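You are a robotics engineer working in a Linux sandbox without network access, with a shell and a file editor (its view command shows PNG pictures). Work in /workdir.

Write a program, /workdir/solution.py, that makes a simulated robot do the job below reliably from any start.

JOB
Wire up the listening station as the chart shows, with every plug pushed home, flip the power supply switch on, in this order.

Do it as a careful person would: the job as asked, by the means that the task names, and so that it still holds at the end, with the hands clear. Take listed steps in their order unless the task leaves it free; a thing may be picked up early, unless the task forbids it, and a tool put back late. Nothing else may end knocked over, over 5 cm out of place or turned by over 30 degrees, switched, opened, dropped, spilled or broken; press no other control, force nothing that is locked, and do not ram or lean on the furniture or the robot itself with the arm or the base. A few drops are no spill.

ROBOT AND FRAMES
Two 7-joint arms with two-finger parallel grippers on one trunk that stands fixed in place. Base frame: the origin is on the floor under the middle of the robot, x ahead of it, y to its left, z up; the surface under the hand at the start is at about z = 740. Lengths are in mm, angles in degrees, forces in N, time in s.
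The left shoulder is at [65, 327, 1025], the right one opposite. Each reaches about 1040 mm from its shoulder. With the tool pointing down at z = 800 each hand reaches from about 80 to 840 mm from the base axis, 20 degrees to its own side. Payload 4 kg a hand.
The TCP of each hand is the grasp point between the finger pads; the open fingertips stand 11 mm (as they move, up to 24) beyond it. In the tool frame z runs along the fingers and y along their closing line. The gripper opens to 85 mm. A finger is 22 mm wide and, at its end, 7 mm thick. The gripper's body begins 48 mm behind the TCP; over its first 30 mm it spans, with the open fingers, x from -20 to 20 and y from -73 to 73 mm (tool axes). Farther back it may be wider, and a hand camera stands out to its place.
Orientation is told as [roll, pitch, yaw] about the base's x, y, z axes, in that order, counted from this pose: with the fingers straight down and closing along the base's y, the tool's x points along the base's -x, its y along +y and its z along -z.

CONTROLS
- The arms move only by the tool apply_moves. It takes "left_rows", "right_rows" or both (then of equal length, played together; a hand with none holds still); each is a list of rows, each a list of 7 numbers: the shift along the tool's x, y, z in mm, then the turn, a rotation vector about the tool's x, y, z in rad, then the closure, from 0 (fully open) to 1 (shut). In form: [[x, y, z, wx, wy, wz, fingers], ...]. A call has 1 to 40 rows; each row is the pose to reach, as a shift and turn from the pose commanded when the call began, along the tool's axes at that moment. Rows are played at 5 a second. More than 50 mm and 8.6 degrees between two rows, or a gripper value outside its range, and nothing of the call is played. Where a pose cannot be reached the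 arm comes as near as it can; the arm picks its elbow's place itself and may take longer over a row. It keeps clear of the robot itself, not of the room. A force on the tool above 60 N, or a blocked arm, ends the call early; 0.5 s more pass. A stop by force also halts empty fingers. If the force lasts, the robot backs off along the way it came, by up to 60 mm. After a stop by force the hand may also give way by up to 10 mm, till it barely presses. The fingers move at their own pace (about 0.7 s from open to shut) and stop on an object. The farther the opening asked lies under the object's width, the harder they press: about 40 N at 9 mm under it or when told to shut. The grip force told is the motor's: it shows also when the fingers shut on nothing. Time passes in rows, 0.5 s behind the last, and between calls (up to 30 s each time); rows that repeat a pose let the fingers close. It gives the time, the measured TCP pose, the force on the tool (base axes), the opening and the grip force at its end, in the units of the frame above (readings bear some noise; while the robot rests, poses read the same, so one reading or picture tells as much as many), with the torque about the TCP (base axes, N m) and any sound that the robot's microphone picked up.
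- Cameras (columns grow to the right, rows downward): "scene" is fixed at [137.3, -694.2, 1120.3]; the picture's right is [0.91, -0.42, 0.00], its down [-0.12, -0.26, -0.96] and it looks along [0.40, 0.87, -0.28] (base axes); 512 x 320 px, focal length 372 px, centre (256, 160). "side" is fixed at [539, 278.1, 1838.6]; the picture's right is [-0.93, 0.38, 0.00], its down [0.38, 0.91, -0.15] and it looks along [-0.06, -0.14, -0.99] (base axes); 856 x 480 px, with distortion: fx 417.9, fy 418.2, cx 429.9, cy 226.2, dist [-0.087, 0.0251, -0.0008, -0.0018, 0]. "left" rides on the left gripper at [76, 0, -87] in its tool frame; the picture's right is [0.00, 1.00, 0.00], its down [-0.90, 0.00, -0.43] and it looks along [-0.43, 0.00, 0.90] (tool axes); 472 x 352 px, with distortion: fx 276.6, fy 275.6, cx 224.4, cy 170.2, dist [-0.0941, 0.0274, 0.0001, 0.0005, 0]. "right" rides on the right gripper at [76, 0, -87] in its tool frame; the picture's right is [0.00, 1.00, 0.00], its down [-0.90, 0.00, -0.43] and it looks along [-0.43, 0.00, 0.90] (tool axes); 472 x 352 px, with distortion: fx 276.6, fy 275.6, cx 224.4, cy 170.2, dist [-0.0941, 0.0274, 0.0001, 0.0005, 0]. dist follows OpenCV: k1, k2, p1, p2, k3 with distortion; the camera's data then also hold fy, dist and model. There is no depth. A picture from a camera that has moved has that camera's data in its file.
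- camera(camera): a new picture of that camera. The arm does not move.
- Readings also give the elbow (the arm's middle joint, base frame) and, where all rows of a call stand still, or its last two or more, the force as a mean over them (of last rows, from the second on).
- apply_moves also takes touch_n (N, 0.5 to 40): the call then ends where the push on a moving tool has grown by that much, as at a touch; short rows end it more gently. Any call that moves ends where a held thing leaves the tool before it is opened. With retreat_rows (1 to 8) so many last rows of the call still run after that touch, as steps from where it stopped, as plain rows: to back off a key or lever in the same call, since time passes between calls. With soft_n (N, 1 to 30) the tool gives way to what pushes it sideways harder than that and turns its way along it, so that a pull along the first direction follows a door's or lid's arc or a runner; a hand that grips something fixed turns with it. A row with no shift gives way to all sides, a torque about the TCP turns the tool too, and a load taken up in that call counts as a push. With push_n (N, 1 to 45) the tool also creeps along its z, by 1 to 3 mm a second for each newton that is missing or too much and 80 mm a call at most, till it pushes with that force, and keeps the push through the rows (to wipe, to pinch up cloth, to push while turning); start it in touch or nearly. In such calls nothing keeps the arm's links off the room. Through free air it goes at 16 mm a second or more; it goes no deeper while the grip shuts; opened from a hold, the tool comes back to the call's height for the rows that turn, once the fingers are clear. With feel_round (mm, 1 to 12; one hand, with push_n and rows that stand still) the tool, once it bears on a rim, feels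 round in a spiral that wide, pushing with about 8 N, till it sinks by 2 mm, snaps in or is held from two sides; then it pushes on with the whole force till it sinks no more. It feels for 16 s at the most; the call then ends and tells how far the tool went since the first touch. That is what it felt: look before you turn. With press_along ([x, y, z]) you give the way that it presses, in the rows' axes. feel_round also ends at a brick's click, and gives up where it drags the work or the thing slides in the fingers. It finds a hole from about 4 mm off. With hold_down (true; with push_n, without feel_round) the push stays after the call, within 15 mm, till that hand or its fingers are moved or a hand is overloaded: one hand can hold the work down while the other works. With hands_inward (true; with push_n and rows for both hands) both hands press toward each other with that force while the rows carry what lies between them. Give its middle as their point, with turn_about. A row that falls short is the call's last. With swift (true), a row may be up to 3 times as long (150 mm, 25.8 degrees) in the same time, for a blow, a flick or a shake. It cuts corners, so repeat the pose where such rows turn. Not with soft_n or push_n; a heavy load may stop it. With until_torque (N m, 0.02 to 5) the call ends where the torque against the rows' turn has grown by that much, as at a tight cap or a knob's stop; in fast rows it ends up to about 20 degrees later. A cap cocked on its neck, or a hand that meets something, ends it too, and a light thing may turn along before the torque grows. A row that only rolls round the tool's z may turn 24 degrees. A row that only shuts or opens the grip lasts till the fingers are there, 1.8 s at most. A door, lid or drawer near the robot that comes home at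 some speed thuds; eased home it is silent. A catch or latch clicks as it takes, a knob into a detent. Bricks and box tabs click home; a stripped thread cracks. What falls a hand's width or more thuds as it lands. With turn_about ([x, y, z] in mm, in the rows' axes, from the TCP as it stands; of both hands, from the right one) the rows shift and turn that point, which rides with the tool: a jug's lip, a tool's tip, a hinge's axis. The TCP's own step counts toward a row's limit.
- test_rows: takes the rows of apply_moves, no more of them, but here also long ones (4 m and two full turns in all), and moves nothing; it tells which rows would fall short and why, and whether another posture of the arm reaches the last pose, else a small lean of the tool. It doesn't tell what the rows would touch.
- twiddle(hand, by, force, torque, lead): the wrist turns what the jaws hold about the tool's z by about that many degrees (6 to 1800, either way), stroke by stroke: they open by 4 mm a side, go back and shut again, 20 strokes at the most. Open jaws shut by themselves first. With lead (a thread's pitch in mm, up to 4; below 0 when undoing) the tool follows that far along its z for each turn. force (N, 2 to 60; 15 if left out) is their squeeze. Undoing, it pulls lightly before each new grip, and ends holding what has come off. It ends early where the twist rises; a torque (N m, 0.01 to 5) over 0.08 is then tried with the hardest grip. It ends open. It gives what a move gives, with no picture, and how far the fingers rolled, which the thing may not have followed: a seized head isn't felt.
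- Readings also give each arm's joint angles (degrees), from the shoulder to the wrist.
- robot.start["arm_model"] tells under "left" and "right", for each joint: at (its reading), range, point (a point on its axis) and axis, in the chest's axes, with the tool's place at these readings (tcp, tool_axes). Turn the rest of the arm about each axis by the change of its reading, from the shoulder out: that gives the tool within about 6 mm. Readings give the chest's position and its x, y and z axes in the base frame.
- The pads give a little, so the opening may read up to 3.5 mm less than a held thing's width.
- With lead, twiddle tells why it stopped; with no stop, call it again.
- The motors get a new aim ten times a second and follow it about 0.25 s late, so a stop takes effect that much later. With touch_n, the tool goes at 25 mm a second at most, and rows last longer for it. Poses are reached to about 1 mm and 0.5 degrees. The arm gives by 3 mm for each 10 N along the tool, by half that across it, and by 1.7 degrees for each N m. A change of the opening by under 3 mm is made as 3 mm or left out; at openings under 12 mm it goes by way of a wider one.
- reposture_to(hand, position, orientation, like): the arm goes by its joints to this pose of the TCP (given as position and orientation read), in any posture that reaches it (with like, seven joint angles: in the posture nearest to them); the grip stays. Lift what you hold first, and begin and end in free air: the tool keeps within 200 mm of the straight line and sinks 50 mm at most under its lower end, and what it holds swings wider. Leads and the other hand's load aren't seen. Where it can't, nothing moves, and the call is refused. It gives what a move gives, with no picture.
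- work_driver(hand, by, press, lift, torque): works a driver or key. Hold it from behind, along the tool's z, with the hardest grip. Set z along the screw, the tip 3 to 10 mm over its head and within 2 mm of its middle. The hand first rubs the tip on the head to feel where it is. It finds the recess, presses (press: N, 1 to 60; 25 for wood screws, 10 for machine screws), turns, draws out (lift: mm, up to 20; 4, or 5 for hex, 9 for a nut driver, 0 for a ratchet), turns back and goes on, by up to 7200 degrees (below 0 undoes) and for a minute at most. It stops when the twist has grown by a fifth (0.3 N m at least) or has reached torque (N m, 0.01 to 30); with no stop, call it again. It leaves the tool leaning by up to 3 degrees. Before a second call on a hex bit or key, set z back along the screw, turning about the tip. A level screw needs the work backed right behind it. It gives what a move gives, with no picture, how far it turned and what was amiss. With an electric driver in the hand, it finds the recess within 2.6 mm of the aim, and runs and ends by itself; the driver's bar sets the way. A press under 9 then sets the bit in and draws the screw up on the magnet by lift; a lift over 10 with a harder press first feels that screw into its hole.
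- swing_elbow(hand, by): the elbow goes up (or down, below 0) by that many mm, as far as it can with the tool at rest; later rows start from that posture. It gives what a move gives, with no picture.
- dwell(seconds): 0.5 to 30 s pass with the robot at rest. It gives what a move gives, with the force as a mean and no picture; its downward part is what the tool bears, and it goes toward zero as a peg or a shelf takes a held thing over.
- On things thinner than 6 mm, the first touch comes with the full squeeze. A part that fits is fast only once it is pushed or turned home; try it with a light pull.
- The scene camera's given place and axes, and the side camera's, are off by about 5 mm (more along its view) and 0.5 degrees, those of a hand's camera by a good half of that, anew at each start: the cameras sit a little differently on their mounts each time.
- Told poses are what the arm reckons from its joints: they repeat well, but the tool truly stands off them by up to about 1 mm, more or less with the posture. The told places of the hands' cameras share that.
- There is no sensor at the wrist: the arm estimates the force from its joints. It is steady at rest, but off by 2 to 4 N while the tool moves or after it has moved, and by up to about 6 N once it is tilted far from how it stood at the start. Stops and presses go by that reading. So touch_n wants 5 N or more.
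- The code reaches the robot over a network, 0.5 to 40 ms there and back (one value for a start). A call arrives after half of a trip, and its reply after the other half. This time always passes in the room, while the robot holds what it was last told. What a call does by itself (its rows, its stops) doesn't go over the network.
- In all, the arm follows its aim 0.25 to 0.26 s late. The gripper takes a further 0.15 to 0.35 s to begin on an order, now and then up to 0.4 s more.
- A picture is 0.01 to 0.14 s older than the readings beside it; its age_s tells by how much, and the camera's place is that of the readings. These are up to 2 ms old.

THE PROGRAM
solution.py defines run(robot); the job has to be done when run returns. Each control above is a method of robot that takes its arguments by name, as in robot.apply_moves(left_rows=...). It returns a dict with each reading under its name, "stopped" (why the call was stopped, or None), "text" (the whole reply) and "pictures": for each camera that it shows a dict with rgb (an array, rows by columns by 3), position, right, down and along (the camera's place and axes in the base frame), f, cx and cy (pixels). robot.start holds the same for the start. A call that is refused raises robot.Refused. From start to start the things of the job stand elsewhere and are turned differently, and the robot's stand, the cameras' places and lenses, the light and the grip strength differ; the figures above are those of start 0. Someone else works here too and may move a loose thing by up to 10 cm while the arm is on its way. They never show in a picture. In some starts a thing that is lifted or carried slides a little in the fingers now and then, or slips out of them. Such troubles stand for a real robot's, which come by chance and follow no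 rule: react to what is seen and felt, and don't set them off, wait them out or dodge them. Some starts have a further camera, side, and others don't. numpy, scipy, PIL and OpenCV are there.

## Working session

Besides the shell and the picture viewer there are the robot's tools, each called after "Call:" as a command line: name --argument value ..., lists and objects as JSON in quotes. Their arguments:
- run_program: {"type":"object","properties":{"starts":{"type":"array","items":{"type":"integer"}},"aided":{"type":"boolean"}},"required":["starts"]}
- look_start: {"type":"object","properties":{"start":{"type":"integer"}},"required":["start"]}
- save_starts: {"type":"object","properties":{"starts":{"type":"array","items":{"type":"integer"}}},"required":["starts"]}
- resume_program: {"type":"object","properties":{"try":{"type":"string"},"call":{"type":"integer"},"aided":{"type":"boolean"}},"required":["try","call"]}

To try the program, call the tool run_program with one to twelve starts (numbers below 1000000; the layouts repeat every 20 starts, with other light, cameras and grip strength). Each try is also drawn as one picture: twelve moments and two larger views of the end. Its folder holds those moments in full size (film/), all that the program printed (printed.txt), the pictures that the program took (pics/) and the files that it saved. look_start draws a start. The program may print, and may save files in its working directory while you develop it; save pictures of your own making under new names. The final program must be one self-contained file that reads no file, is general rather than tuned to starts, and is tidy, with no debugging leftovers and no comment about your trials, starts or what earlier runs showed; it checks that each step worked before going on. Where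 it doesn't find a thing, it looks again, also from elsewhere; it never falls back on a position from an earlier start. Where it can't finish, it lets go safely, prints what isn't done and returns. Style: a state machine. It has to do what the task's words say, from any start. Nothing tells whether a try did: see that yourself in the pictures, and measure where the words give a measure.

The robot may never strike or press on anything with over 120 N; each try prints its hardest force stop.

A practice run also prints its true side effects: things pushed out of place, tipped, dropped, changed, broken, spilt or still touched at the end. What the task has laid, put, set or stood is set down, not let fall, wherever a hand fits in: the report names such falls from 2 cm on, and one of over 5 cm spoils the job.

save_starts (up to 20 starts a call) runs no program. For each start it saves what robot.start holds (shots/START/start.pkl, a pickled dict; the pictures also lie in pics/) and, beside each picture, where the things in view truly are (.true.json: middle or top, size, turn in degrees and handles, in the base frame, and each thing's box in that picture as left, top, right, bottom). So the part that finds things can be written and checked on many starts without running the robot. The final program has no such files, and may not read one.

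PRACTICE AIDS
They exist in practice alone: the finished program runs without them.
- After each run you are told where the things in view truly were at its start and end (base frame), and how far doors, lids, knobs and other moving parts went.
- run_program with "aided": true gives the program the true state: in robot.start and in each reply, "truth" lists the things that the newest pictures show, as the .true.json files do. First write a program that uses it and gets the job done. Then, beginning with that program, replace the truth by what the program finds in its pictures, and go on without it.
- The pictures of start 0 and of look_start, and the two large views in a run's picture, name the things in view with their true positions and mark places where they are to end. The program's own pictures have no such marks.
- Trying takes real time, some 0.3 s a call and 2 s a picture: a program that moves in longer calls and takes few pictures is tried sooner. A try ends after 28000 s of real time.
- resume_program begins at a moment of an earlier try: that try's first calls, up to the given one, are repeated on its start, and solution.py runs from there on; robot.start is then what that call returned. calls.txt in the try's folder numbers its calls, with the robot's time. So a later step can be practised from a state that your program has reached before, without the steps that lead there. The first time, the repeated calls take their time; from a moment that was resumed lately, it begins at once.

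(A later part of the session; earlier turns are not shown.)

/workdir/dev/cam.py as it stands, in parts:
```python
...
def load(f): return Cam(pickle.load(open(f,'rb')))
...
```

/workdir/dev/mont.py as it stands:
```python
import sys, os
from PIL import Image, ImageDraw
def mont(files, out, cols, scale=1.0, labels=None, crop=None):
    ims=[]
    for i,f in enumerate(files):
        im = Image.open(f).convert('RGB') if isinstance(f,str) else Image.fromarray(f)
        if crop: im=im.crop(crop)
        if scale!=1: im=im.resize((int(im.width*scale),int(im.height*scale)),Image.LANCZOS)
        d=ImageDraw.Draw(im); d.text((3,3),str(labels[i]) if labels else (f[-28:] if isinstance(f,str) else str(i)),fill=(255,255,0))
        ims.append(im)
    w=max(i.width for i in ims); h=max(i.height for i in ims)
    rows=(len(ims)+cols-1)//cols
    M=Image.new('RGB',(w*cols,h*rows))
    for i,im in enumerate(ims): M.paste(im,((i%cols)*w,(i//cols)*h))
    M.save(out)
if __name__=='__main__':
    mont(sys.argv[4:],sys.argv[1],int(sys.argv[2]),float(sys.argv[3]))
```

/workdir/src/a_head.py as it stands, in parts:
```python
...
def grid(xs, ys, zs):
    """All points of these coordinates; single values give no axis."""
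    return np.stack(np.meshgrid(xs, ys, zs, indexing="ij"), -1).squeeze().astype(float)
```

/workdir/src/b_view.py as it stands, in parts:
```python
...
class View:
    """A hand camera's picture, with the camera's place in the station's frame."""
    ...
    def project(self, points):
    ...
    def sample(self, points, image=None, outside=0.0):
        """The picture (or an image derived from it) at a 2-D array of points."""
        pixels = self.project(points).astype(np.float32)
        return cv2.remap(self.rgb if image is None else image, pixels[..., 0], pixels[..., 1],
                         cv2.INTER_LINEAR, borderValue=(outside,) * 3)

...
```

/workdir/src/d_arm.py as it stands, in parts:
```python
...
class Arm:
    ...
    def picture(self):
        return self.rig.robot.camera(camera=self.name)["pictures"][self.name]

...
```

Call:
run_program --starts '[3,5,7,8,10,11,12,13,14,15,17,18]' --aided true

```text
start 3: the program ran to its end; ended at 42 s after 26 calls; force stops 0; side effects: none; picture: runs/009_start3/film.png
truly, at the start (base frame, mm): yellow lead middle [502.0, 107.0, 742.0]; yellow plug middle [614.0, 154.0, 746.0], turned -98.0 degrees; yellow plug middle [604.0, 87.0, 746.0], turned -98.0 degrees; red lead middle [516.0, -282.0, 742.0]; red plug middle [631.0, -288.0, 746.0], turned -110.0 degrees; red plug middle [608.0, -352.0, 746.0], turned -110.0 degrees; grey lead middle [430.0, 247.0, 742.0]; grey plug middle [545.0, 250.0, 745.0], turned -106.0 degrees; grey plug middle [526.0, 184.0, 745.0], turned -106.0 degrees; blue lead middle [504.0, -449.0, 743.0]; blue plug middle [607.0, -394.0, 746.0], turned -79.0 degrees; blue plug middle [620.0, -461.0, 746.0], turned -79.0 degrees; white lead middle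 [495.0, -56.0, 742.0]; white plug middle [611.0, -74.0, 745.0], turned -116.0 degrees; white plug middle [582.0, -136.0, 745.0], turned -116.0 degrees; power supply switch middle [722.0, 235.0, 804.0], turned to -12.0 degrees (shut -12.0, open 12.0)
truly, at the end (base frame, mm): yellow lead middle [502.0, 107.0, 742.0]; yellow plug middle [614.0, 154.0, 746.0], turned -98.0 degrees; yellow plug middle [604.0, 87.0, 746.0], turned -98.0 degrees; red lead middle [516.0, -282.0, 742.0]; red plug middle [631.0, -288.0, 746.0], turned -110.0 degrees; red plug middle [608.0, -352.0, 746.0], turned -110.0 degrees; grey lead middle [430.0, 247.0, 742.0]; grey plug middle [545.0, 250.0, 745.0], turned -106.0 degrees; grey plug middle [526.0, 184.0, 745.0], turned -106.0 degrees; blue lead middle [504.0, -449.0, 743.0]; blue plug middle [607.0, -394.0, 746.0], turned -79.0 degrees; blue plug middle [620.0, -461.0, 746.0], turned -79.0 degrees; white lead middle [495.0, -56.0, 742.0]; white plug middle [611.0, -74.0, 745.0], turned -116.0 degrees; white plug middle [582.0, -136.0, 745.0], turned -116.0 degrees; power supply switch middle [722.0, 235.0, 804.0], turned to -12.0 degrees (shut -12.0, open 12.0)
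truly, parts that move: power supply switch turns from -12 (shut) to 12 (open) degrees: -12 at the start, -12 to -12 on the way, -12 at the end
station [678. 237. 740.   0.] 0.83 truth [722.0, 235.0, 804.0] cpu 1.08
cpu 0.57
left [-0.05, -0.2, 0.12, 0.07, -0.32, 0.35, 679.98, 236.45, 739.48, -0.07]
right [1.79, 0.61, -6.92, -0.15, 0.27, 0.3, 680.15, 236.33, 739.86, -0.07]
[np.float64(0.4), np.float64(0.6)] 42.0

start 5: the program ran to its end; ended at 43 s after 26 calls; force stops 0; side effects: none; picture: runs/009_start5/film.png
truly, at the start (base frame, mm): yellow lead middle [420.0, 135.0, 744.0]; yellow plug middle [508.0, 209.0, 746.0], turned -67.0 degrees; yellow plug middle [535.0, 146.0, 746.0], turned -68.0 degrees; red lead middle [336.0, -192.0, 742.0]; red plug middle [451.0, -205.0, 746.0], turned -113.0 degrees; red plug middle [424.0, -267.0, 746.0], turned -113.0 degrees; grey lead middle [378.0, 240.0, 743.0]; grey plug middle [461.0, 320.0, 745.0], turned -63.0 degrees; grey plug middle [491.0, 259.0, 746.0], turned -63.0 degrees; blue lead middle [368.0, -412.0, 743.0]; blue plug middle [473.0, -360.0, 746.0], turned -81.0 degrees; blue plug middle [484.0, -428.0, 746.0], turned -81.0 degrees; white lead middle [365.0, -2.0, 742.0]; white plug middle [473.0, 44.0, 745.0], turned -84.0 degrees; white plug middle [480.0, -24.0, 745.0], turned -84.0 degrees; power supply switch middle [622.0, 285.0, 804.0], turned to -12.0 degrees (shut -12.0, open 12.0)
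truly, at the end (base frame, mm): yellow lead middle [420.0, 135.0, 744.0]; yellow plug middle [508.0, 209.0, 746.0], turned -67.0 degrees; yellow plug middle [535.0, 146.0, 746.0], turned -68.0 degrees; red lead middle [336.0, -192.0, 742.0]; red plug middle [451.0, -205.0, 746.0], turned -113.0 degrees; red plug middle [424.0, -267.0, 746.0], turned -113.0 degrees; grey lead middle [378.0, 240.0, 743.0]; grey plug middle [461.0, 320.0, 745.0], turned -63.0 degrees; grey plug middle [491.0, 259.0, 746.0], turned -63.0 degrees; blue lead middle [368.0, -412.0, 743.0]; blue plug middle [473.0, -360.0, 746.0], turned -81.0 degrees; blue plug middle [484.0, -428.0, 746.0], turned -81.0 degrees; white lead middle [365.0, -2.0, 742.0]; white plug middle [473.0, 44.0, 745.0], turned -84.0 degrees; white plug middle [480.0, -24.0, 745.0], turned -84.0 degrees; power supply switch middle [622.0, 285.0, 804.0], turned to -12.0 degrees (shut -12.0, open 12.0)
truly, parts that move: power supply switch turns from -12 (shut) to 12 (open) degrees: -12 at the start, -12 to -12 on the way, -12 at the end
station [582. 280. 740.   0.] 0.84 truth [622.0, 285.0, 804.0] cpu 1.21
cpu 0.63
left [-1.54, -1.8, -0.12, 0.12, -0.36, 0.06, 580.03, 285.76, 739.5, 0.03]
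right [1.22, -1.0, 2.02, 0.21, -0.1, 0.2, 580.31, 285.41, 740.42, 0.03]
[np.float64(1.4), np.float64(1.4)] 43.2

start 7: the program ran to its end; ended at 44 s after 26 calls; force stops 0; side effects: none; picture: runs/009_start7/film.png
truly, at the start (base frame, mm): yellow lead middle [424.0, 362.0, 744.0]; yellow plug middle [540.0, 344.0, 746.0], turned -112.0 degrees; yellow plug middle [510.0, 290.0, 746.0], turned -117.0 degrees; red lead middle [474.0, 52.0, 742.0]; red plug middle [584.0, 16.0, 746.0], turned -125.0 degrees; red plug middle [545.0, -39.0, 746.0], turned -125.0 degrees; grey lead middle [402.0, 480.0, 743.0]; grey plug middle [524.0, 511.0, 745.0], turned -91.0 degrees; grey plug middle [495.0, 453.0, 746.0], turned -82.0 degrees; blue lead middle [476.0, -206.0, 743.0]; blue plug middle [590.0, -179.0, 746.0], turned -94.0 degrees; blue plug middle [586.0, -247.0, 746.0], turned -94.0 degrees; white lead middle [396.0, 142.0, 743.0]; white plug middle [516.0, 119.0, 745.0], turned -118.0 degrees; white plug middle [467.0, 41.0, 746.0], turned -130.0 degrees; power supply switch middle [672.0, 435.0, 804.0], turned to -12.0 degrees (shut -12.0, open 12.0)
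truly, at the end (base frame, mm): yellow lead middle [424.0, 362.0, 744.0]; yellow plug middle [540.0, 344.0, 746.0], turned -112.0 degrees; yellow plug middle [510.0, 290.0, 746.0], turned -117.0 degrees; red lead middle [474.0, 52.0, 742.0]; red plug middle [584.0, 16.0, 746.0], turned -125.0 degrees; red plug middle [545.0, -39.0, 746.0], turned -125.0 degrees; grey lead middle [402.0, 480.0, 743.0]; grey plug middle [524.0, 511.0, 745.0], turned -91.0 degrees; grey plug middle [495.0, 453.0, 746.0], turned -82.0 degrees; blue lead middle [476.0, -206.0, 743.0]; blue plug middle [590.0, -179.0, 746.0], turned -94.0 degrees; blue plug middle [586.0, -247.0, 746.0], turned -94.0 degrees; white lead middle [396.0, 142.0, 743.0]; white plug middle [516.0, 119.0, 745.0], turned -118.0 degrees; white plug middle [467.0, 41.0, 746.0], turned -130.0 degrees; power supply switch middle [672.0, 435.0, 804.0], turned to -12.0 degrees (shut -12.0, open 12.0)
truly, parts that move: power supply switch turns from -12 (shut) to 12 (open) degrees: -12 at the start, -12 to -12 on the way, -12 at the end
station [6.28e+02 4.34e+02 7.40e+02 5.00e-01] 0.85 truth [672.0, 435.0, 804.0] cpu 0.94
cpu 0.64
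left [-3.23, -1.58, 5.57, -0.07, -0.27, 0.09, 628.74, 435.51, 739.52, 0.1]
right [2.48, 2.47, 0.56, -0.1, -0.16, 0.03, 628.73, 434.47, 739.96, 0.1]
[np.float64(0.8), np.float64(0.4)] 43.8

start 8: the program ran to its end; ended at 39 s after 26 calls; force stops 0; side effects: none; picture: runs/009_start8/film.png
truly, at the start (base frame, mm): yellow lead middle [512.0, 143.0, 742.0]; yellow plug middle [625.0, 169.0, 746.0], turned -95.0 degrees; yellow plug middle [619.0, 101.0, 746.0], turned -96.0 degrees; red lead middle [499.0, -101.0, 742.0]; red plug middle [567.0, -8.0, 746.0], turned -53.0 degrees; red plug middle [607.0, -63.0, 746.0], turned -53.0 degrees; grey lead middle [509.0, 315.0, 742.0]; grey plug middle [605.0, 378.0, 745.0], turned -74.0 degrees; grey plug middle [624.0, 313.0, 745.0], turned -74.0 degrees; blue lead middle [452.0, -232.0, 743.0]; blue plug middle [565.0, -202.0, 746.0], turned -92.0 degrees; blue plug middle [562.0, -270.0, 746.0], turned -92.0 degrees; white lead middle [479.0, 113.0, 743.0]; white plug middle [595.0, 135.0, 745.0], turned -93.0 degrees; white plug middle [587.0, 67.0, 745.0], turned -97.0 degrees; power supply switch middle [722.0, 435.0, 804.0], turned to -12.0 degrees (shut -12.0, open 12.0)
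truly, at the end (base frame, mm): yellow lead middle [512.0, 143.0, 742.0]; yellow plug middle [625.0, 169.0, 746.0], turned -95.0 degrees; yellow plug middle [619.0, 101.0, 746.0], turned -96.0 degrees; red lead middle [499.0, -101.0, 742.0]; red plug middle [567.0, -8.0, 746.0], turned -53.0 degrees; red plug middle [607.0, -63.0, 746.0], turned -53.0 degrees; grey lead middle [509.0, 315.0, 742.0]; grey plug middle [605.0, 378.0, 745.0], turned -74.0 degrees; grey plug middle [624.0, 313.0, 745.0], turned -74.0 degrees; blue lead middle [452.0, -232.0, 743.0]; blue plug middle [565.0, -202.0, 746.0], turned -92.0 degrees; blue plug middle [562.0, -270.0, 746.0], turned -92.0 degrees; white lead middle [479.0, 113.0, 743.0]; white plug middle [595.0, 135.0, 745.0], turned -93.0 degrees; white plug middle [587.0, 67.0, 745.0], turned -97.0 degrees; power supply switch middle [722.0, 435.0, 804.0], turned to -12.0 degrees (shut -12.0, open 12.0)
truly, parts that move: power supply switch turns from -12 (shut) to 12 (open) degrees: -12 at the start, -12 to -12 on the way, -12 at the end
station [6.74e+02 4.32e+02 7.40e+02 5.00e-01] 0.86 truth [722.0, 435.0, 804.0] cpu 1.25
cpu 0.73
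left [-2.02, -0.48, -6.52, -0.05, -0.28, 0.3, 676.27, 436.41, 740.41, 0.24]
right [0.98, -0.72, -1.97, -0.01, -0.09, 0.0, 676.75, 434.83, 740.89, 0.24]
[np.float64(1.0), np.float64(0.7)] 39.1

start 10: the program ran to its end; ended at 42 s after 26 calls; force stops 0; side effects: none; picture: runs/009_start10/film.png
truly, at the start (base frame, mm): yellow lead middle [369.0, 187.0, 744.0]; yellow plug middle [464.0, 253.0, 746.0], turned -72.0 degrees; yellow plug middle [485.0, 188.0, 746.0], turned -73.0 degrees; red lead middle [381.0, -159.0, 742.0]; red plug middle [496.0, -170.0, 746.0], turned -112.0 degrees; red plug middle [470.0, -233.0, 746.0], turned -112.0 degrees; grey lead middle [341.0, 298.0, 743.0]; grey plug middle [433.0, 368.0, 745.0], turned -70.0 degrees; grey plug middle [456.0, 304.0, 746.0], turned -70.0 degrees; blue lead middle [413.0, -345.0, 743.0]; blue plug middle [529.0, -332.0, 746.0], turned -101.0 degrees; blue plug middle [517.0, -399.0, 746.0], turned -101.0 degrees; white lead middle [372.0, -10.0, 742.0]; white plug middle [469.0, 56.0, 745.0], turned -73.0 degrees; white plug middle [489.0, -9.0, 745.0], turned -73.0 degrees; power supply switch middle [622.0, 335.0, 804.0], turned to -12.0 degrees (shut -12.0, open 12.0)
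truly, at the end (base frame, mm): yellow lead middle [369.0, 187.0, 744.0]; yellow plug middle [464.0, 253.0, 746.0], turned -72.0 degrees; yellow plug middle [485.0, 188.0, 746.0], turned -73.0 degrees; red lead middle [381.0, -159.0, 742.0]; red plug middle [496.0, -170.0, 746.0], turned -112.0 degrees; red plug middle [470.0, -233.0, 746.0], turned -112.0 degrees; grey lead middle [341.0, 298.0, 743.0]; grey plug middle [433.0, 368.0, 745.0], turned -70.0 degrees; grey plug middle [456.0, 304.0, 746.0], turned -70.0 degrees; blue lead middle [413.0, -345.0, 743.0]; blue plug middle [529.0, -332.0, 746.0], turned -101.0 degrees; blue plug middle [517.0, -399.0, 746.0], turned -101.0 degrees; white lead middle [372.0, -10.0, 742.0]; white plug middle [469.0, 56.0, 745.0], turned -73.0 degrees; white plug middle [489.0, -9.0, 745.0], turned -73.0 degrees; power supply switch middle [622.0, 335.0, 804.0], turned to -12.0 degrees (shut -12.0, open 12.0)
truly, parts that move: power supply switch turns from -12 (shut) to 12 (open) degrees: -12 at the start, -12 to -12 on the way, -12 at the end
station [5.74e+02 3.34e+02 7.40e+02 5.00e-01] 0.85 truth [622.0, 335.0, 804.0] cpu 1.11
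cpu 0.74
left [0.92, 3.05, 2.31, 0.05, -0.0, -0.22, 579.97, 335.8, 739.5, 0.02]
right [2.74, -0.72, 4.54, 0.05, 0.01, 0.03, 579.28, 334.94, 739.91, 0.02]
[np.float64(0.6), np.float64(0.9)] 42.4

start 11: the program ran to its end; ended at 43 s after 26 calls; force stops 0; side effects: none; picture: runs/009_start11/film.png
truly, at the start (base frame, mm): yellow lead middle [437.0, 147.0, 742.0]; yellow plug middle [550.0, 127.0, 746.0], turned -117.0 degrees; yellow plug middle [519.0, 67.0, 746.0], turned -117.0 degrees; red lead middle [445.0, -130.0, 742.0]; red plug middle [558.0, -108.0, 746.0], turned -96.0 degrees; red plug middle [551.0, -176.0, 746.0], turned -96.0 degrees; grey lead middle [469.0, 294.0, 742.0]; grey plug middle [582.0, 273.0, 745.0], turned -118.0 degrees; grey plug middle [551.0, 212.0, 745.0], turned -118.0 degrees; blue lead middle [456.0, -472.0, 743.0]; blue plug middle [549.0, -401.0, 746.0], turned -70.0 degrees; blue plug middle [573.0, -465.0, 746.0], turned -70.0 degrees; white lead middle [344.0, -24.0, 741.0]; white plug middle [441.0, 42.0, 745.0], turned -73.0 degrees; white plug middle [461.0, -23.0, 745.0], turned -73.0 degrees; power supply switch middle [672.0, 235.0, 804.0], turned to -12.0 degrees (shut -12.0, open 12.0)
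truly, at the end (base frame, mm): yellow lead middle [437.0, 147.0, 742.0]; yellow plug middle [550.0, 127.0, 746.0], turned -117.0 degrees; yellow plug middle [519.0, 67.0, 746.0], turned -117.0 degrees; red lead middle [445.0, -130.0, 742.0]; red plug middle [558.0, -108.0, 746.0], turned -96.0 degrees; red plug middle [551.0, -176.0, 746.0], turned -96.0 degrees; grey lead middle [469.0, 294.0, 742.0]; grey plug middle [582.0, 273.0, 745.0], turned -118.0 degrees; grey plug middle [551.0, 212.0, 745.0], turned -118.0 degrees; blue lead middle [456.0, -472.0, 743.0]; blue plug middle [549.0, -401.0, 746.0], turned -70.0 degrees; blue plug middle [573.0, -465.0, 746.0], turned -70.0 degrees; white lead middle [344.0, -24.0, 741.0]; white plug middle [441.0, 42.0, 745.0], turned -73.0 degrees; white plug middle [461.0, -23.0, 745.0], turned -73.0 degrees; power supply switch middle [672.0, 235.0, 804.0], turned to -12.0 degrees (shut -12.0, open 12.0)
truly, parts that move: power supply switch turns from -12 (shut) to 12 (open) degrees: -12 at the start, -12 to -12 on the way, -12 at the end
station [626. 233. 740.   0.] 0.84 truth [672.0, 235.0, 804.0] cpu 1.28
cpu 0.75
left [-1.56, -1.84, -2.34, 0.16, -0.1, -0.24, 629.95, 235.43, 739.03, 0.03]
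right [0.38, 2.06, -2.27, 0.15, 0.3, -0.15, 629.96, 234.94, 739.66, 0.03]
[np.float64(0.7), np.float64(1.1)] 42.7

start 12: the program ran to its end; ended at 43 s after 26 calls; force stops 0; side effects: none; picture: runs/009_start12/film.png
truly, at the start (base frame, mm): yellow lead middle [461.0, 292.0, 747.0]; yellow plug middle [578.0, 314.0, 746.0], turned -98.0 degrees; yellow plug middle [568.0, 246.0, 746.0], turned -98.0 degrees; red lead middle [401.0, -125.0, 741.0]; red plug middle [506.0, -77.0, 746.0], turned -82.0 degrees; red plug middle [515.0, -144.0, 746.0], turned -85.0 degrees; grey lead middle [384.0, 280.0, 740.0]; grey plug middle [493.0, 316.0, 745.0], turned -89.0 degrees; grey plug middle [495.0, 248.0, 745.0], turned -89.0 degrees; blue lead middle [494.0, -185.0, 743.0]; blue plug middle [606.0, -220.0, 746.0], turned -124.0 degrees; blue plug middle [568.0, -276.0, 746.0], turned -125.0 degrees; white lead middle [493.0, 21.0, 742.0]; white plug middle [585.0, 93.0, 745.0], turned -69.0 degrees; white plug middle [610.0, 30.0, 745.0], turned -69.0 degrees; power supply switch middle [722.0, 385.0, 804.0], turned to -12.0 degrees (shut -12.0, open 12.0)
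truly, at the end (base frame, mm): yellow lead middle [461.0, 292.0, 747.0]; yellow plug middle [578.0, 314.0, 746.0], turned -98.0 degrees; yellow plug middle [568.0, 246.0, 746.0], turned -98.0 degrees; red lead middle [401.0, -125.0, 741.0]; red plug middle [506.0, -77.0, 746.0], turned -82.0 degrees; red plug middle [515.0, -144.0, 746.0], turned -85.0 degrees; grey lead middle [384.0, 280.0, 740.0]; grey plug middle [493.0, 316.0, 745.0], turned -89.0 degrees; grey plug middle [495.0, 248.0, 745.0], turned -89.0 degrees; blue lead middle [494.0, -185.0, 743.0]; blue plug middle [606.0, -220.0, 746.0], turned -124.0 degrees; blue plug middle [568.0, -276.0, 746.0], turned -125.0 degrees; white lead middle [493.0, 21.0, 742.0]; white plug middle [585.0, 93.0, 745.0], turned -69.0 degrees; white plug middle [610.0, 30.0, 745.0], turned -69.0 degrees; power supply switch middle [722.0, 385.0, 804.0], turned to -12.0 degrees (shut -12.0, open 12.0)
truly, parts that move: power supply switch turns from -12 (shut) to 12 (open) degrees: -12 at the start, -12 to -12 on the way, -12 at the end
station [6.74e+02 3.83e+02 7.40e+02 5.00e-01] 0.86 truth [722.0, 385.0, 804.0] cpu 1.12
cpu 0.62
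left [2.62, 0.14, -0.77, 0.27, -0.21, 0.05, 679.83, 385.07, 739.03, 0.01]
right [-1.14, -0.41, -2.25, 0.26, 0.14, -0.0, 679.58, 384.37, 739.62, 0.01]
[np.float64(0.9), np.float64(1.2)] 42.9

start 13: the program ran to its end; ended at 44 s after 26 calls; force stops 0; side effects: none; picture: runs/009_start13/film.png
truly, at the start (base frame, mm): yellow lead middle [404.0, 146.0, 742.0]; yellow plug middle [507.0, 175.0, 746.0], turned -81.0 degrees; yellow plug middle [517.0, 108.0, 746.0], turned -81.0 degrees; red lead middle [361.0, -254.0, 742.0]; red plug middle [441.0, -171.0, 746.0], turned -61.0 degrees; red plug middle [474.0, -230.0, 746.0], turned -61.0 degrees; grey lead middle [401.0, 343.0, 742.0]; grey plug middle [516.0, 338.0, 745.0], turned -110.0 degrees; grey plug middle [493.0, 274.0, 745.0], turned -110.0 degrees; blue lead middle [421.0, -411.0, 743.0]; blue plug middle [524.0, -355.0, 746.0], turned -79.0 degrees; blue plug middle [537.0, -422.0, 746.0], turned -79.0 degrees; white lead middle [317.0, -22.0, 742.0]; white plug middle [404.0, 58.0, 745.0], turned -64.0 degrees; white plug middle [434.0, -4.0, 745.0], turned -64.0 degrees; power supply switch middle [622.0, 335.0, 804.0], turned to -12.0 degrees (shut -12.0, open 12.0)
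truly, at the end (base frame, mm): yellow lead middle [404.0, 146.0, 742.0]; yellow plug middle [507.0, 175.0, 746.0], turned -81.0 degrees; yellow plug middle [517.0, 108.0, 746.0], turned -81.0 degrees; red lead middle [361.0, -254.0, 742.0]; red plug middle [441.0, -171.0, 746.0], turned -61.0 degrees; red plug middle [474.0, -230.0, 746.0], turned -61.0 degrees; grey lead middle [401.0, 343.0, 742.0]; grey plug middle [516.0, 338.0, 745.0], turned -110.0 degrees; grey plug middle [493.0, 274.0, 745.0], turned -110.0 degrees; blue lead middle [421.0, -411.0, 743.0]; blue plug middle [524.0, -355.0, 746.0], turned -79.0 degrees; blue plug middle [537.0, -422.0, 746.0], turned -79.0 degrees; white lead middle [317.0, -22.0, 742.0]; white plug middle [404.0, 58.0, 745.0], turned -64.0 degrees; white plug middle [434.0, -4.0, 745.0], turned -64.0 degrees; power supply switch middle [622.0, 335.0, 804.0], turned to -12.0 degrees (shut -12.0, open 12.0)
truly, parts that move: power supply switch turns from -12 (shut) to 12 (open) degrees: -12 at the start, -12 to -12 on the way, -12 at the end
station [576. 331. 740.   0.] 0.84 truth [622.0, 335.0, 804.0] cpu 1.07
cpu 0.61
left [-2.05, 1.11, 5.61, -0.01, -0.2, -0.09, 580.84, 334.3, 739.62, -0.16]
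right [2.05, 5.1, 0.96, -0.15, -0.18, 0.01, 579.67, 333.9, 740.97, -0.16]
[np.float64(0.8), np.float64(0.8)] 44.4

start 14: the program ran to its end; ended at 43 s after 26 calls; force stops 0; side effects: none; picture: runs/009_start14/film.png
truly, at the start (base frame, mm): yellow lead middle [436.0, 284.0, 747.0]; yellow plug middle [551.0, 265.0, 746.0], turned -116.0 degrees; yellow plug middle [522.0, 204.0, 746.0], turned -116.0 degrees; red lead middle [467.0, -79.0, 742.0]; red plug middle [580.0, -55.0, 746.0], turned -95.0 degrees; red plug middle [574.0, -123.0, 746.0], turned -95.0 degrees; grey lead middle [382.0, 379.0, 742.0]; grey plug middle [497.0, 380.0, 745.0], turned -106.0 degrees; grey plug middle [478.0, 315.0, 745.0], turned -106.0 degrees; blue lead middle [379.0, -299.0, 743.0]; blue plug middle [469.0, -223.0, 746.0], turned -67.0 degrees; blue plug middle [495.0, -286.0, 746.0], turned -67.0 degrees; white lead middle [439.0, 93.0, 742.0]; white plug middle [555.0, 110.0, 745.0], turned -98.0 degrees; white plug middle [545.0, 43.0, 745.0], turned -98.0 degrees; power supply switch middle [672.0, 385.0, 804.0], turned to -12.0 degrees (shut -12.0, open 12.0)
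truly, at the end (base frame, mm): yellow lead middle [436.0, 284.0, 747.0]; yellow plug middle [551.0, 265.0, 746.0], turned -116.0 degrees; yellow plug middle [522.0, 204.0, 746.0], turned -116.0 degrees; red lead middle [467.0, -79.0, 742.0]; red plug middle [580.0, -55.0, 746.0], turned -95.0 degrees; red plug middle [574.0, -123.0, 746.0], turned -95.0 degrees; grey lead middle [382.0, 379.0, 742.0]; grey plug middle [497.0, 380.0, 745.0], turned -106.0 degrees; grey plug middle [478.0, 315.0, 745.0], turned -106.0 degrees; blue lead middle [379.0, -299.0, 743.0]; blue plug middle [469.0, -223.0, 746.0], turned -67.0 degrees; blue plug middle [495.0, -286.0, 746.0], turned -67.0 degrees; white lead middle [439.0, 93.0, 742.0]; white plug middle [555.0, 110.0, 745.0], turned -98.0 degrees; white plug middle [545.0, 43.0, 745.0], turned -98.0 degrees; power supply switch middle [672.0, 385.0, 804.0], turned to -12.0 degrees (shut -12.0, open 12.0)
truly, parts that move: power supply switch turns from -12 (shut) to 12 (open) degrees: -12 at the start, -12 to -12 on the way, -12 at the end
station [622. 381. 740.   1.] 0.87 truth [672.0, 385.0, 804.0] cpu 1.21
cpu 0.67
left [-2.58, 0.23, -0.82, 0.39, -0.07, -0.09, 629.27, 384.63, 738.92, -0.11]
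right [3.13, -1.61, -2.88, 0.14, 0.13, 0.23, 630.16, 382.95, 739.78, -0.11]
[np.float64(2.2), np.float64(0.4)] 43.2

start 15: the program ran to its end; ended at 56 s after 26 calls; force stops 0; side effects: none; picture: runs/009_start15/film.png
truly, at the start (base frame, mm): yellow lead middle [301.0, 73.0, 742.0]; yellow plug middle [388.0, 144.0, 746.0], turned -66.0 degrees; yellow plug middle [416.0, 89.0, 746.0], turned -67.0 degrees; red lead middle [272.0, -198.0, 742.0]; red plug middle [387.0, -209.0, 746.0], turned -113.0 degrees; red plug middle [360.0, -272.0, 746.0], turned -113.0 degrees; grey lead middle [298.0, 252.0, 742.0]; grey plug middle [393.0, 316.0, 745.0], turned -73.0 degrees; grey plug middle [413.0, 251.0, 745.0], turned -73.0 degrees; blue lead middle [260.0, -469.0, 743.0]; blue plug middle [341.0, -385.0, 746.0], turned -61.0 degrees; blue plug middle [374.0, -445.0, 746.0], turned -61.0 degrees; white lead middle [259.0, -59.0, 742.0]; white plug middle [371.0, -20.0, 745.0], turned -82.0 degrees; white plug middle [373.0, -87.0, 745.0], turned -90.0 degrees; power supply switch middle [522.0, 235.0, 804.0], turned to -12.0 degrees (shut -12.0, open 12.0)
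truly, at the end (base frame, mm): yellow lead middle [301.0, 73.0, 742.0]; yellow plug middle [388.0, 144.0, 746.0], turned -66.0 degrees; yellow plug middle [416.0, 89.0, 746.0], turned -67.0 degrees; red lead middle [272.0, -198.0, 742.0]; red plug middle [387.0, -209.0, 746.0], turned -113.0 degrees; red plug middle [360.0, -272.0, 746.0], turned -113.0 degrees; grey lead middle [298.0, 252.0, 742.0]; grey plug middle [393.0, 316.0, 745.0], turned -73.0 degrees; grey plug middle [413.0, 251.0, 745.0], turned -73.0 degrees; blue lead middle [260.0, -469.0, 743.0]; blue plug middle [341.0, -385.0, 746.0], turned -61.0 degrees; blue plug middle [374.0, -445.0, 746.0], turned -61.0 degrees; white lead middle [259.0, -59.0, 742.0]; white plug middle [371.0, -20.0, 745.0], turned -82.0 degrees; white plug middle [373.0, -87.0, 745.0], turned -90.0 degrees; power supply switch middle [522.0, 235.0, 804.0], turned to -12.0 degrees (shut -12.0, open 12.0)
truly, parts that move: power supply switch turns from -12 (shut) to 12 (open) degrees: -12 at the start, -12 to -12 on the way, -12 at the end
station [480. 233. 740.   0.] 0.85 truth [522.0, 235.0, 804.0] cpu 0.98
cal 3 True [np.float64(0.5), np.float64(4.6)] ['right hand out of reach, approached as far as the arm can'] None
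cpu 0.67
left [1.64, 1.14, -6.37, 0.01, -0.26, -0.04, 479.78, 235.75, 739.35, -0.04]
right [-1.29, 0.66, -1.82, 0.25, 0.2, -0.15, 479.48, 235.07, 740.2, -0.04]
[np.float64(0.4), np.float64(0.4)] 55.8

start 17: the program ran to its end; ended at 41 s after 26 calls; force stops 0; side effects: none; picture: runs/009_start17/film.png
truly, at the start (base frame, mm): yellow lead middle [365.0, 311.0, 742.0]; yellow plug middle [479.0, 299.0, 746.0], turned -113.0 degrees; yellow plug middle [453.0, 237.0, 746.0], turned -113.0 degrees; red lead middle [265.0, -135.0, 742.0]; red plug middle [373.0, -92.0, 746.0], turned -86.0 degrees; red plug middle [378.0, -160.0, 746.0], turned -86.0 degrees; grey lead middle [319.0, 460.0, 742.0]; grey plug middle [433.0, 446.0, 745.0], turned -114.0 degrees; grey plug middle [405.0, 384.0, 745.0], turned -114.0 degrees; blue lead middle [272.0, -369.0, 742.0]; blue plug middle [342.0, -276.0, 746.0], turned -54.0 degrees; blue plug middle [382.0, -330.0, 746.0], turned -54.0 degrees; white lead middle [263.0, 63.0, 742.0]; white plug middle [369.0, 114.0, 745.0], turned -81.0 degrees; white plug middle [379.0, 47.0, 745.0], turned -81.0 degrees; power supply switch middle [572.0, 385.0, 804.0], turned to -12.0 degrees (shut -12.0, open 12.0)
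truly, at the end (base frame, mm): yellow lead middle [365.0, 311.0, 742.0]; yellow plug middle [479.0, 299.0, 746.0], turned -113.0 degrees; yellow plug middle [453.0, 237.0, 746.0], turned -113.0 degrees; red lead middle [265.0, -135.0, 742.0]; red plug middle [373.0, -92.0, 746.0], turned -86.0 degrees; red plug middle [378.0, -160.0, 746.0], turned -86.0 degrees; grey lead middle [319.0, 460.0, 742.0]; grey plug middle [433.0, 446.0, 745.0], turned -114.0 degrees; grey plug middle [405.0, 384.0, 745.0], turned -114.0 degrees; blue lead middle [272.0, -369.0, 742.0]; blue plug middle [342.0, -276.0, 746.0], turned -54.0 degrees; blue plug middle [382.0, -330.0, 746.0], turned -54.0 degrees; white lead middle [263.0, 63.0, 742.0]; white plug middle [369.0, 114.0, 745.0], turned -81.0 degrees; white plug middle [379.0, 47.0, 745.0], turned -81.0 degrees; power supply switch middle [572.0, 385.0, 804.0], turned to -12.0 degrees (shut -12.0, open 12.0)
truly, parts that move: power supply switch turns from -12 (shut) to 12 (open) degrees: -12 at the start, -12 to -12 on the way, -12 at the end
station [5.26e+02 3.87e+02 7.40e+02 5.00e-01] 0.85 truth [572.0, 385.0, 804.0] cpu 1.01
cpu 0.62
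left [-2.84, 0.81, 5.3, 0.04, -0.22, 0.11, 528.64, 385.59, 739.19, 0.1]
right [-1.41, 1.36, 0.63, -0.13, 0.02, 0.03, 530.1, 384.92, 740.19, 0.1]
[np.float64(0.9), np.float64(0.6)] 41.4

start 18: the program ran to its end; ended at 47 s after 26 calls; force stops 0; side effects: none; picture: runs/009_start18/film.png
truly, at the start (base frame, mm): yellow lead middle [372.0, 200.0, 742.0]; yellow plug middle [488.0, 187.0, 746.0], turned -112.0 degrees; yellow plug middle [459.0, 126.0, 746.0], turned -116.0 degrees; red lead middle [402.0, -175.0, 742.0]; red plug middle [515.0, -151.0, 746.0], turned -95.0 degrees; red plug middle [509.0, -218.0, 746.0], turned -95.0 degrees; grey lead middle [370.0, 333.0, 742.0]; grey plug middle [488.0, 373.0, 745.0], turned -82.0 degrees; grey plug middle [474.0, 300.0, 745.0], turned -91.0 degrees; blue lead middle [303.0, -282.0, 742.0]; blue plug middle [388.0, -201.0, 747.0], turned -63.0 degrees; blue plug middle [418.0, -262.0, 746.0], turned -64.0 degrees; white lead middle [407.0, -44.0, 742.0]; white plug middle [523.0, -28.0, 745.0], turned -99.0 degrees; white plug middle [512.0, -95.0, 745.0], turned -99.0 degrees; power supply switch middle [622.0, 335.0, 804.0], turned to -12.0 degrees (shut -12.0, open 12.0)
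truly, at the end (base frame, mm): yellow lead middle [372.0, 200.0, 742.0]; yellow plug middle [488.0, 187.0, 746.0], turned -112.0 degrees; yellow plug middle [459.0, 126.0, 746.0], turned -116.0 degrees; red lead middle [402.0, -175.0, 742.0]; red plug middle [515.0, -151.0, 746.0], turned -95.0 degrees; red plug middle [509.0, -218.0, 746.0], turned -95.0 degrees; grey lead middle [370.0, 333.0, 742.0]; grey plug middle [488.0, 373.0, 745.0], turned -82.0 degrees; grey plug middle [474.0, 300.0, 745.0], turned -91.0 degrees; blue lead middle [303.0, -282.0, 742.0]; blue plug middle [388.0, -201.0, 747.0], turned -63.0 degrees; blue plug middle [418.0, -262.0, 746.0], turned -64.0 degrees; white lead middle [407.0, -44.0, 742.0]; white plug middle [523.0, -28.0, 745.0], turned -99.0 degrees; white plug middle [512.0, -95.0, 745.0], turned -99.0 degrees; power supply switch middle [622.0, 335.0, 804.0], turned to -12.0 degrees (shut -12.0, open 12.0)
truly, parts that move: power supply switch turns from -12 (shut) to 12 (open) degrees: -12 at the start, -12 to -12 on the way, -12 at the end
station [5.78e+02 3.32e+02 7.40e+02 5.00e-01] 0.85 truth [622.0, 335.0, 804.0] cpu 1.13
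cpu 0.61
left [0.66, -2.75, 5.63, -0.02, 0.02, -0.1, 579.5, 335.67, 739.3, 0.07]
right [0.71, -1.45, -2.91, 0.19, -0.23, -0.03, 579.56, 335.21, 739.8, 0.07]
[np.float64(1.4), np.float64(1.3)] 47.2
```

```bash
cd /workdir; cat > dev/orth.py <<'E'
import sys,glob,pickle; sys.path[:0]=['/workdir','/workdir/dev']
import numpy as np, solution as S
from mont import mont
def views(d,name='survey'):
    P=[pickle.load(open(f'{d}/{name}_{h}.pkl','rb')) for h in ('left','right')]
    return [S.View(p,p['mount'],p['station']) for p in P],P
DIRS=sorted(glob.glob('/workdir/runs/00[89]_start*'),key=lambda s:int(s.split('start')[1]))
if __name__=='__main__':
    ims=[]
    for d in DIRS:
        V,P=views(d); G=S.grid(np.arange(-330,11),np.arange(-900,281),5)
        im=np.where(G[...,1:2]>-320,V[0].sample(G),V[1].sample(G))
        ims.append(im[::-1,::-1].clip(0,255).astype(np.uint8))
    mont(ims,'dev/m.png',2,.72,labels=[d.split('_')[1] for d in DIRS])
E
python3 dev/orth.py
```

```text
(no output)
```

View /workdir/dev/m.png

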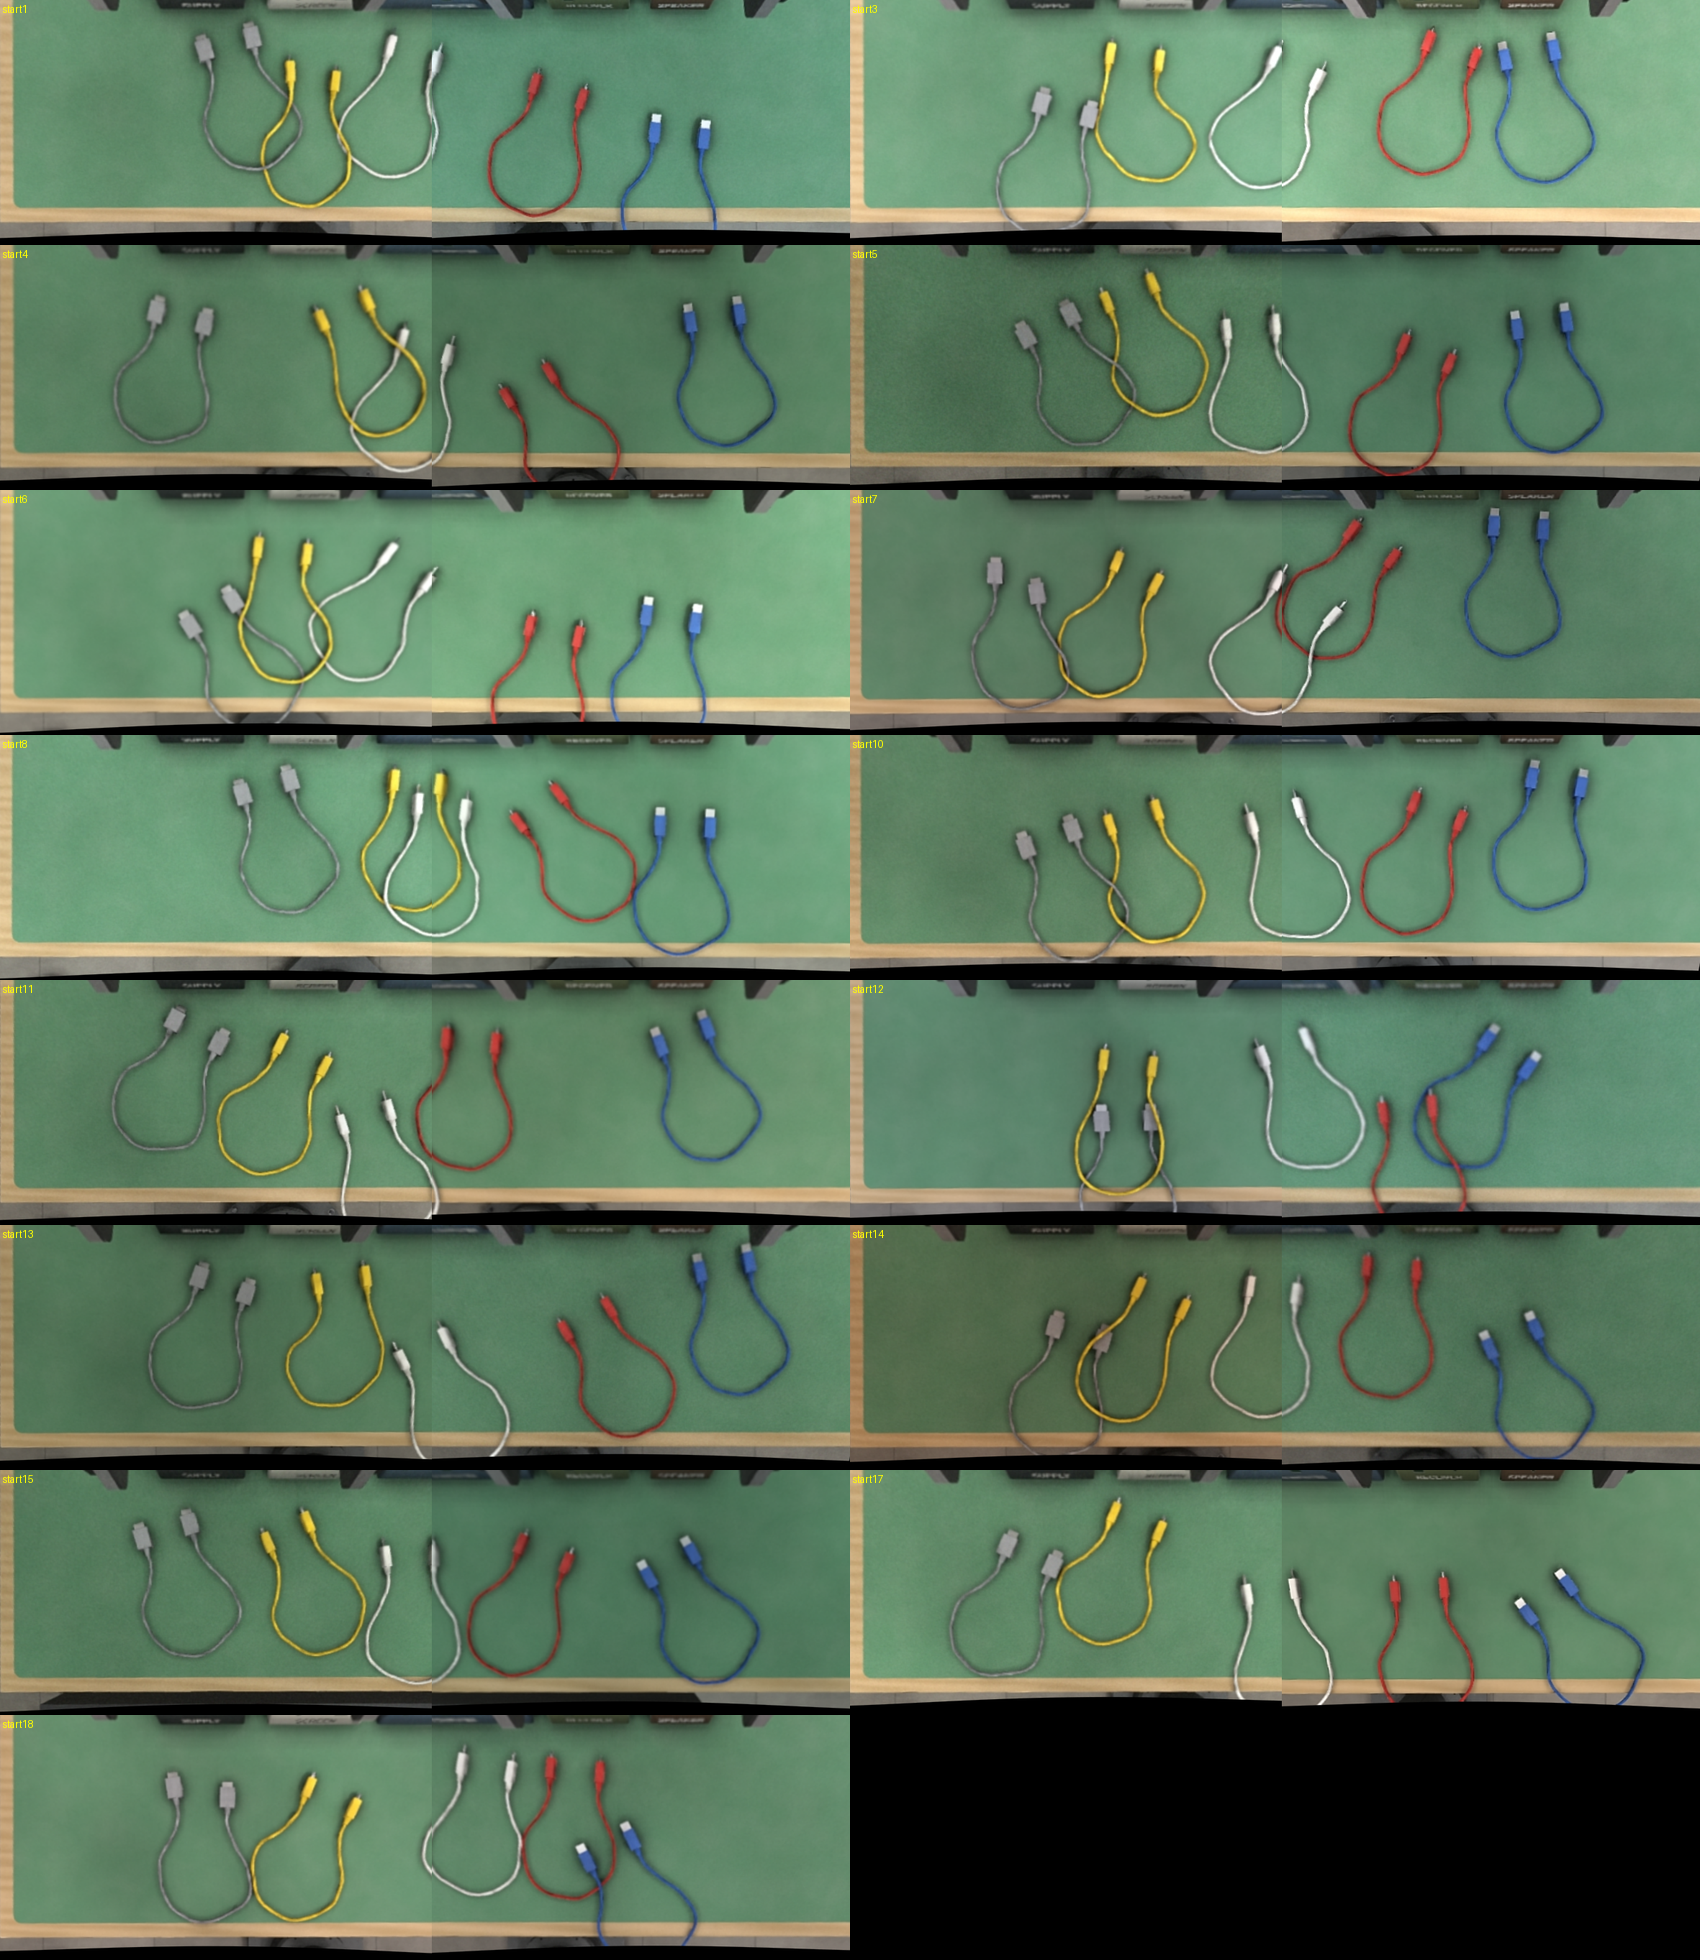

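```bash
cd /workdir; python3 - <<'E'
import sys; sys.path.insert(0,'dev')
from orth import *
import cv2
ims=[];lab=[]
for s,y,h in [(1,-130,0),(4,-260,0),(5,-85,0),(6,-110,0),(7,-20,0),(7,-340,1),(8,-290,0),(8,-590,1),(10,-80,0),(12,-100,0),(12,-540,1),(14,-70,0),(18,-540,1),(11,-310,0),(18,-70,0)]:
    d=[d for d in DIRS if d.endswith('start%d'%s)][0]; V,P=views(d)
    G=S.grid(np.arange(-310,-50,.6),np.arange(y-100,y+100,.6),3); uv=V[h].project(G).astype(np.float32)
    ims.append(cv2.remap(V[h].picture['rgb'],uv[...,0],uv[...,1],cv2.INTER_CUBIC)[::-1,::-1].copy()); lab.append(s)
mont(ims,'dev/m.png',5,1,labels=lab)
E
```

```text
(no output)
```

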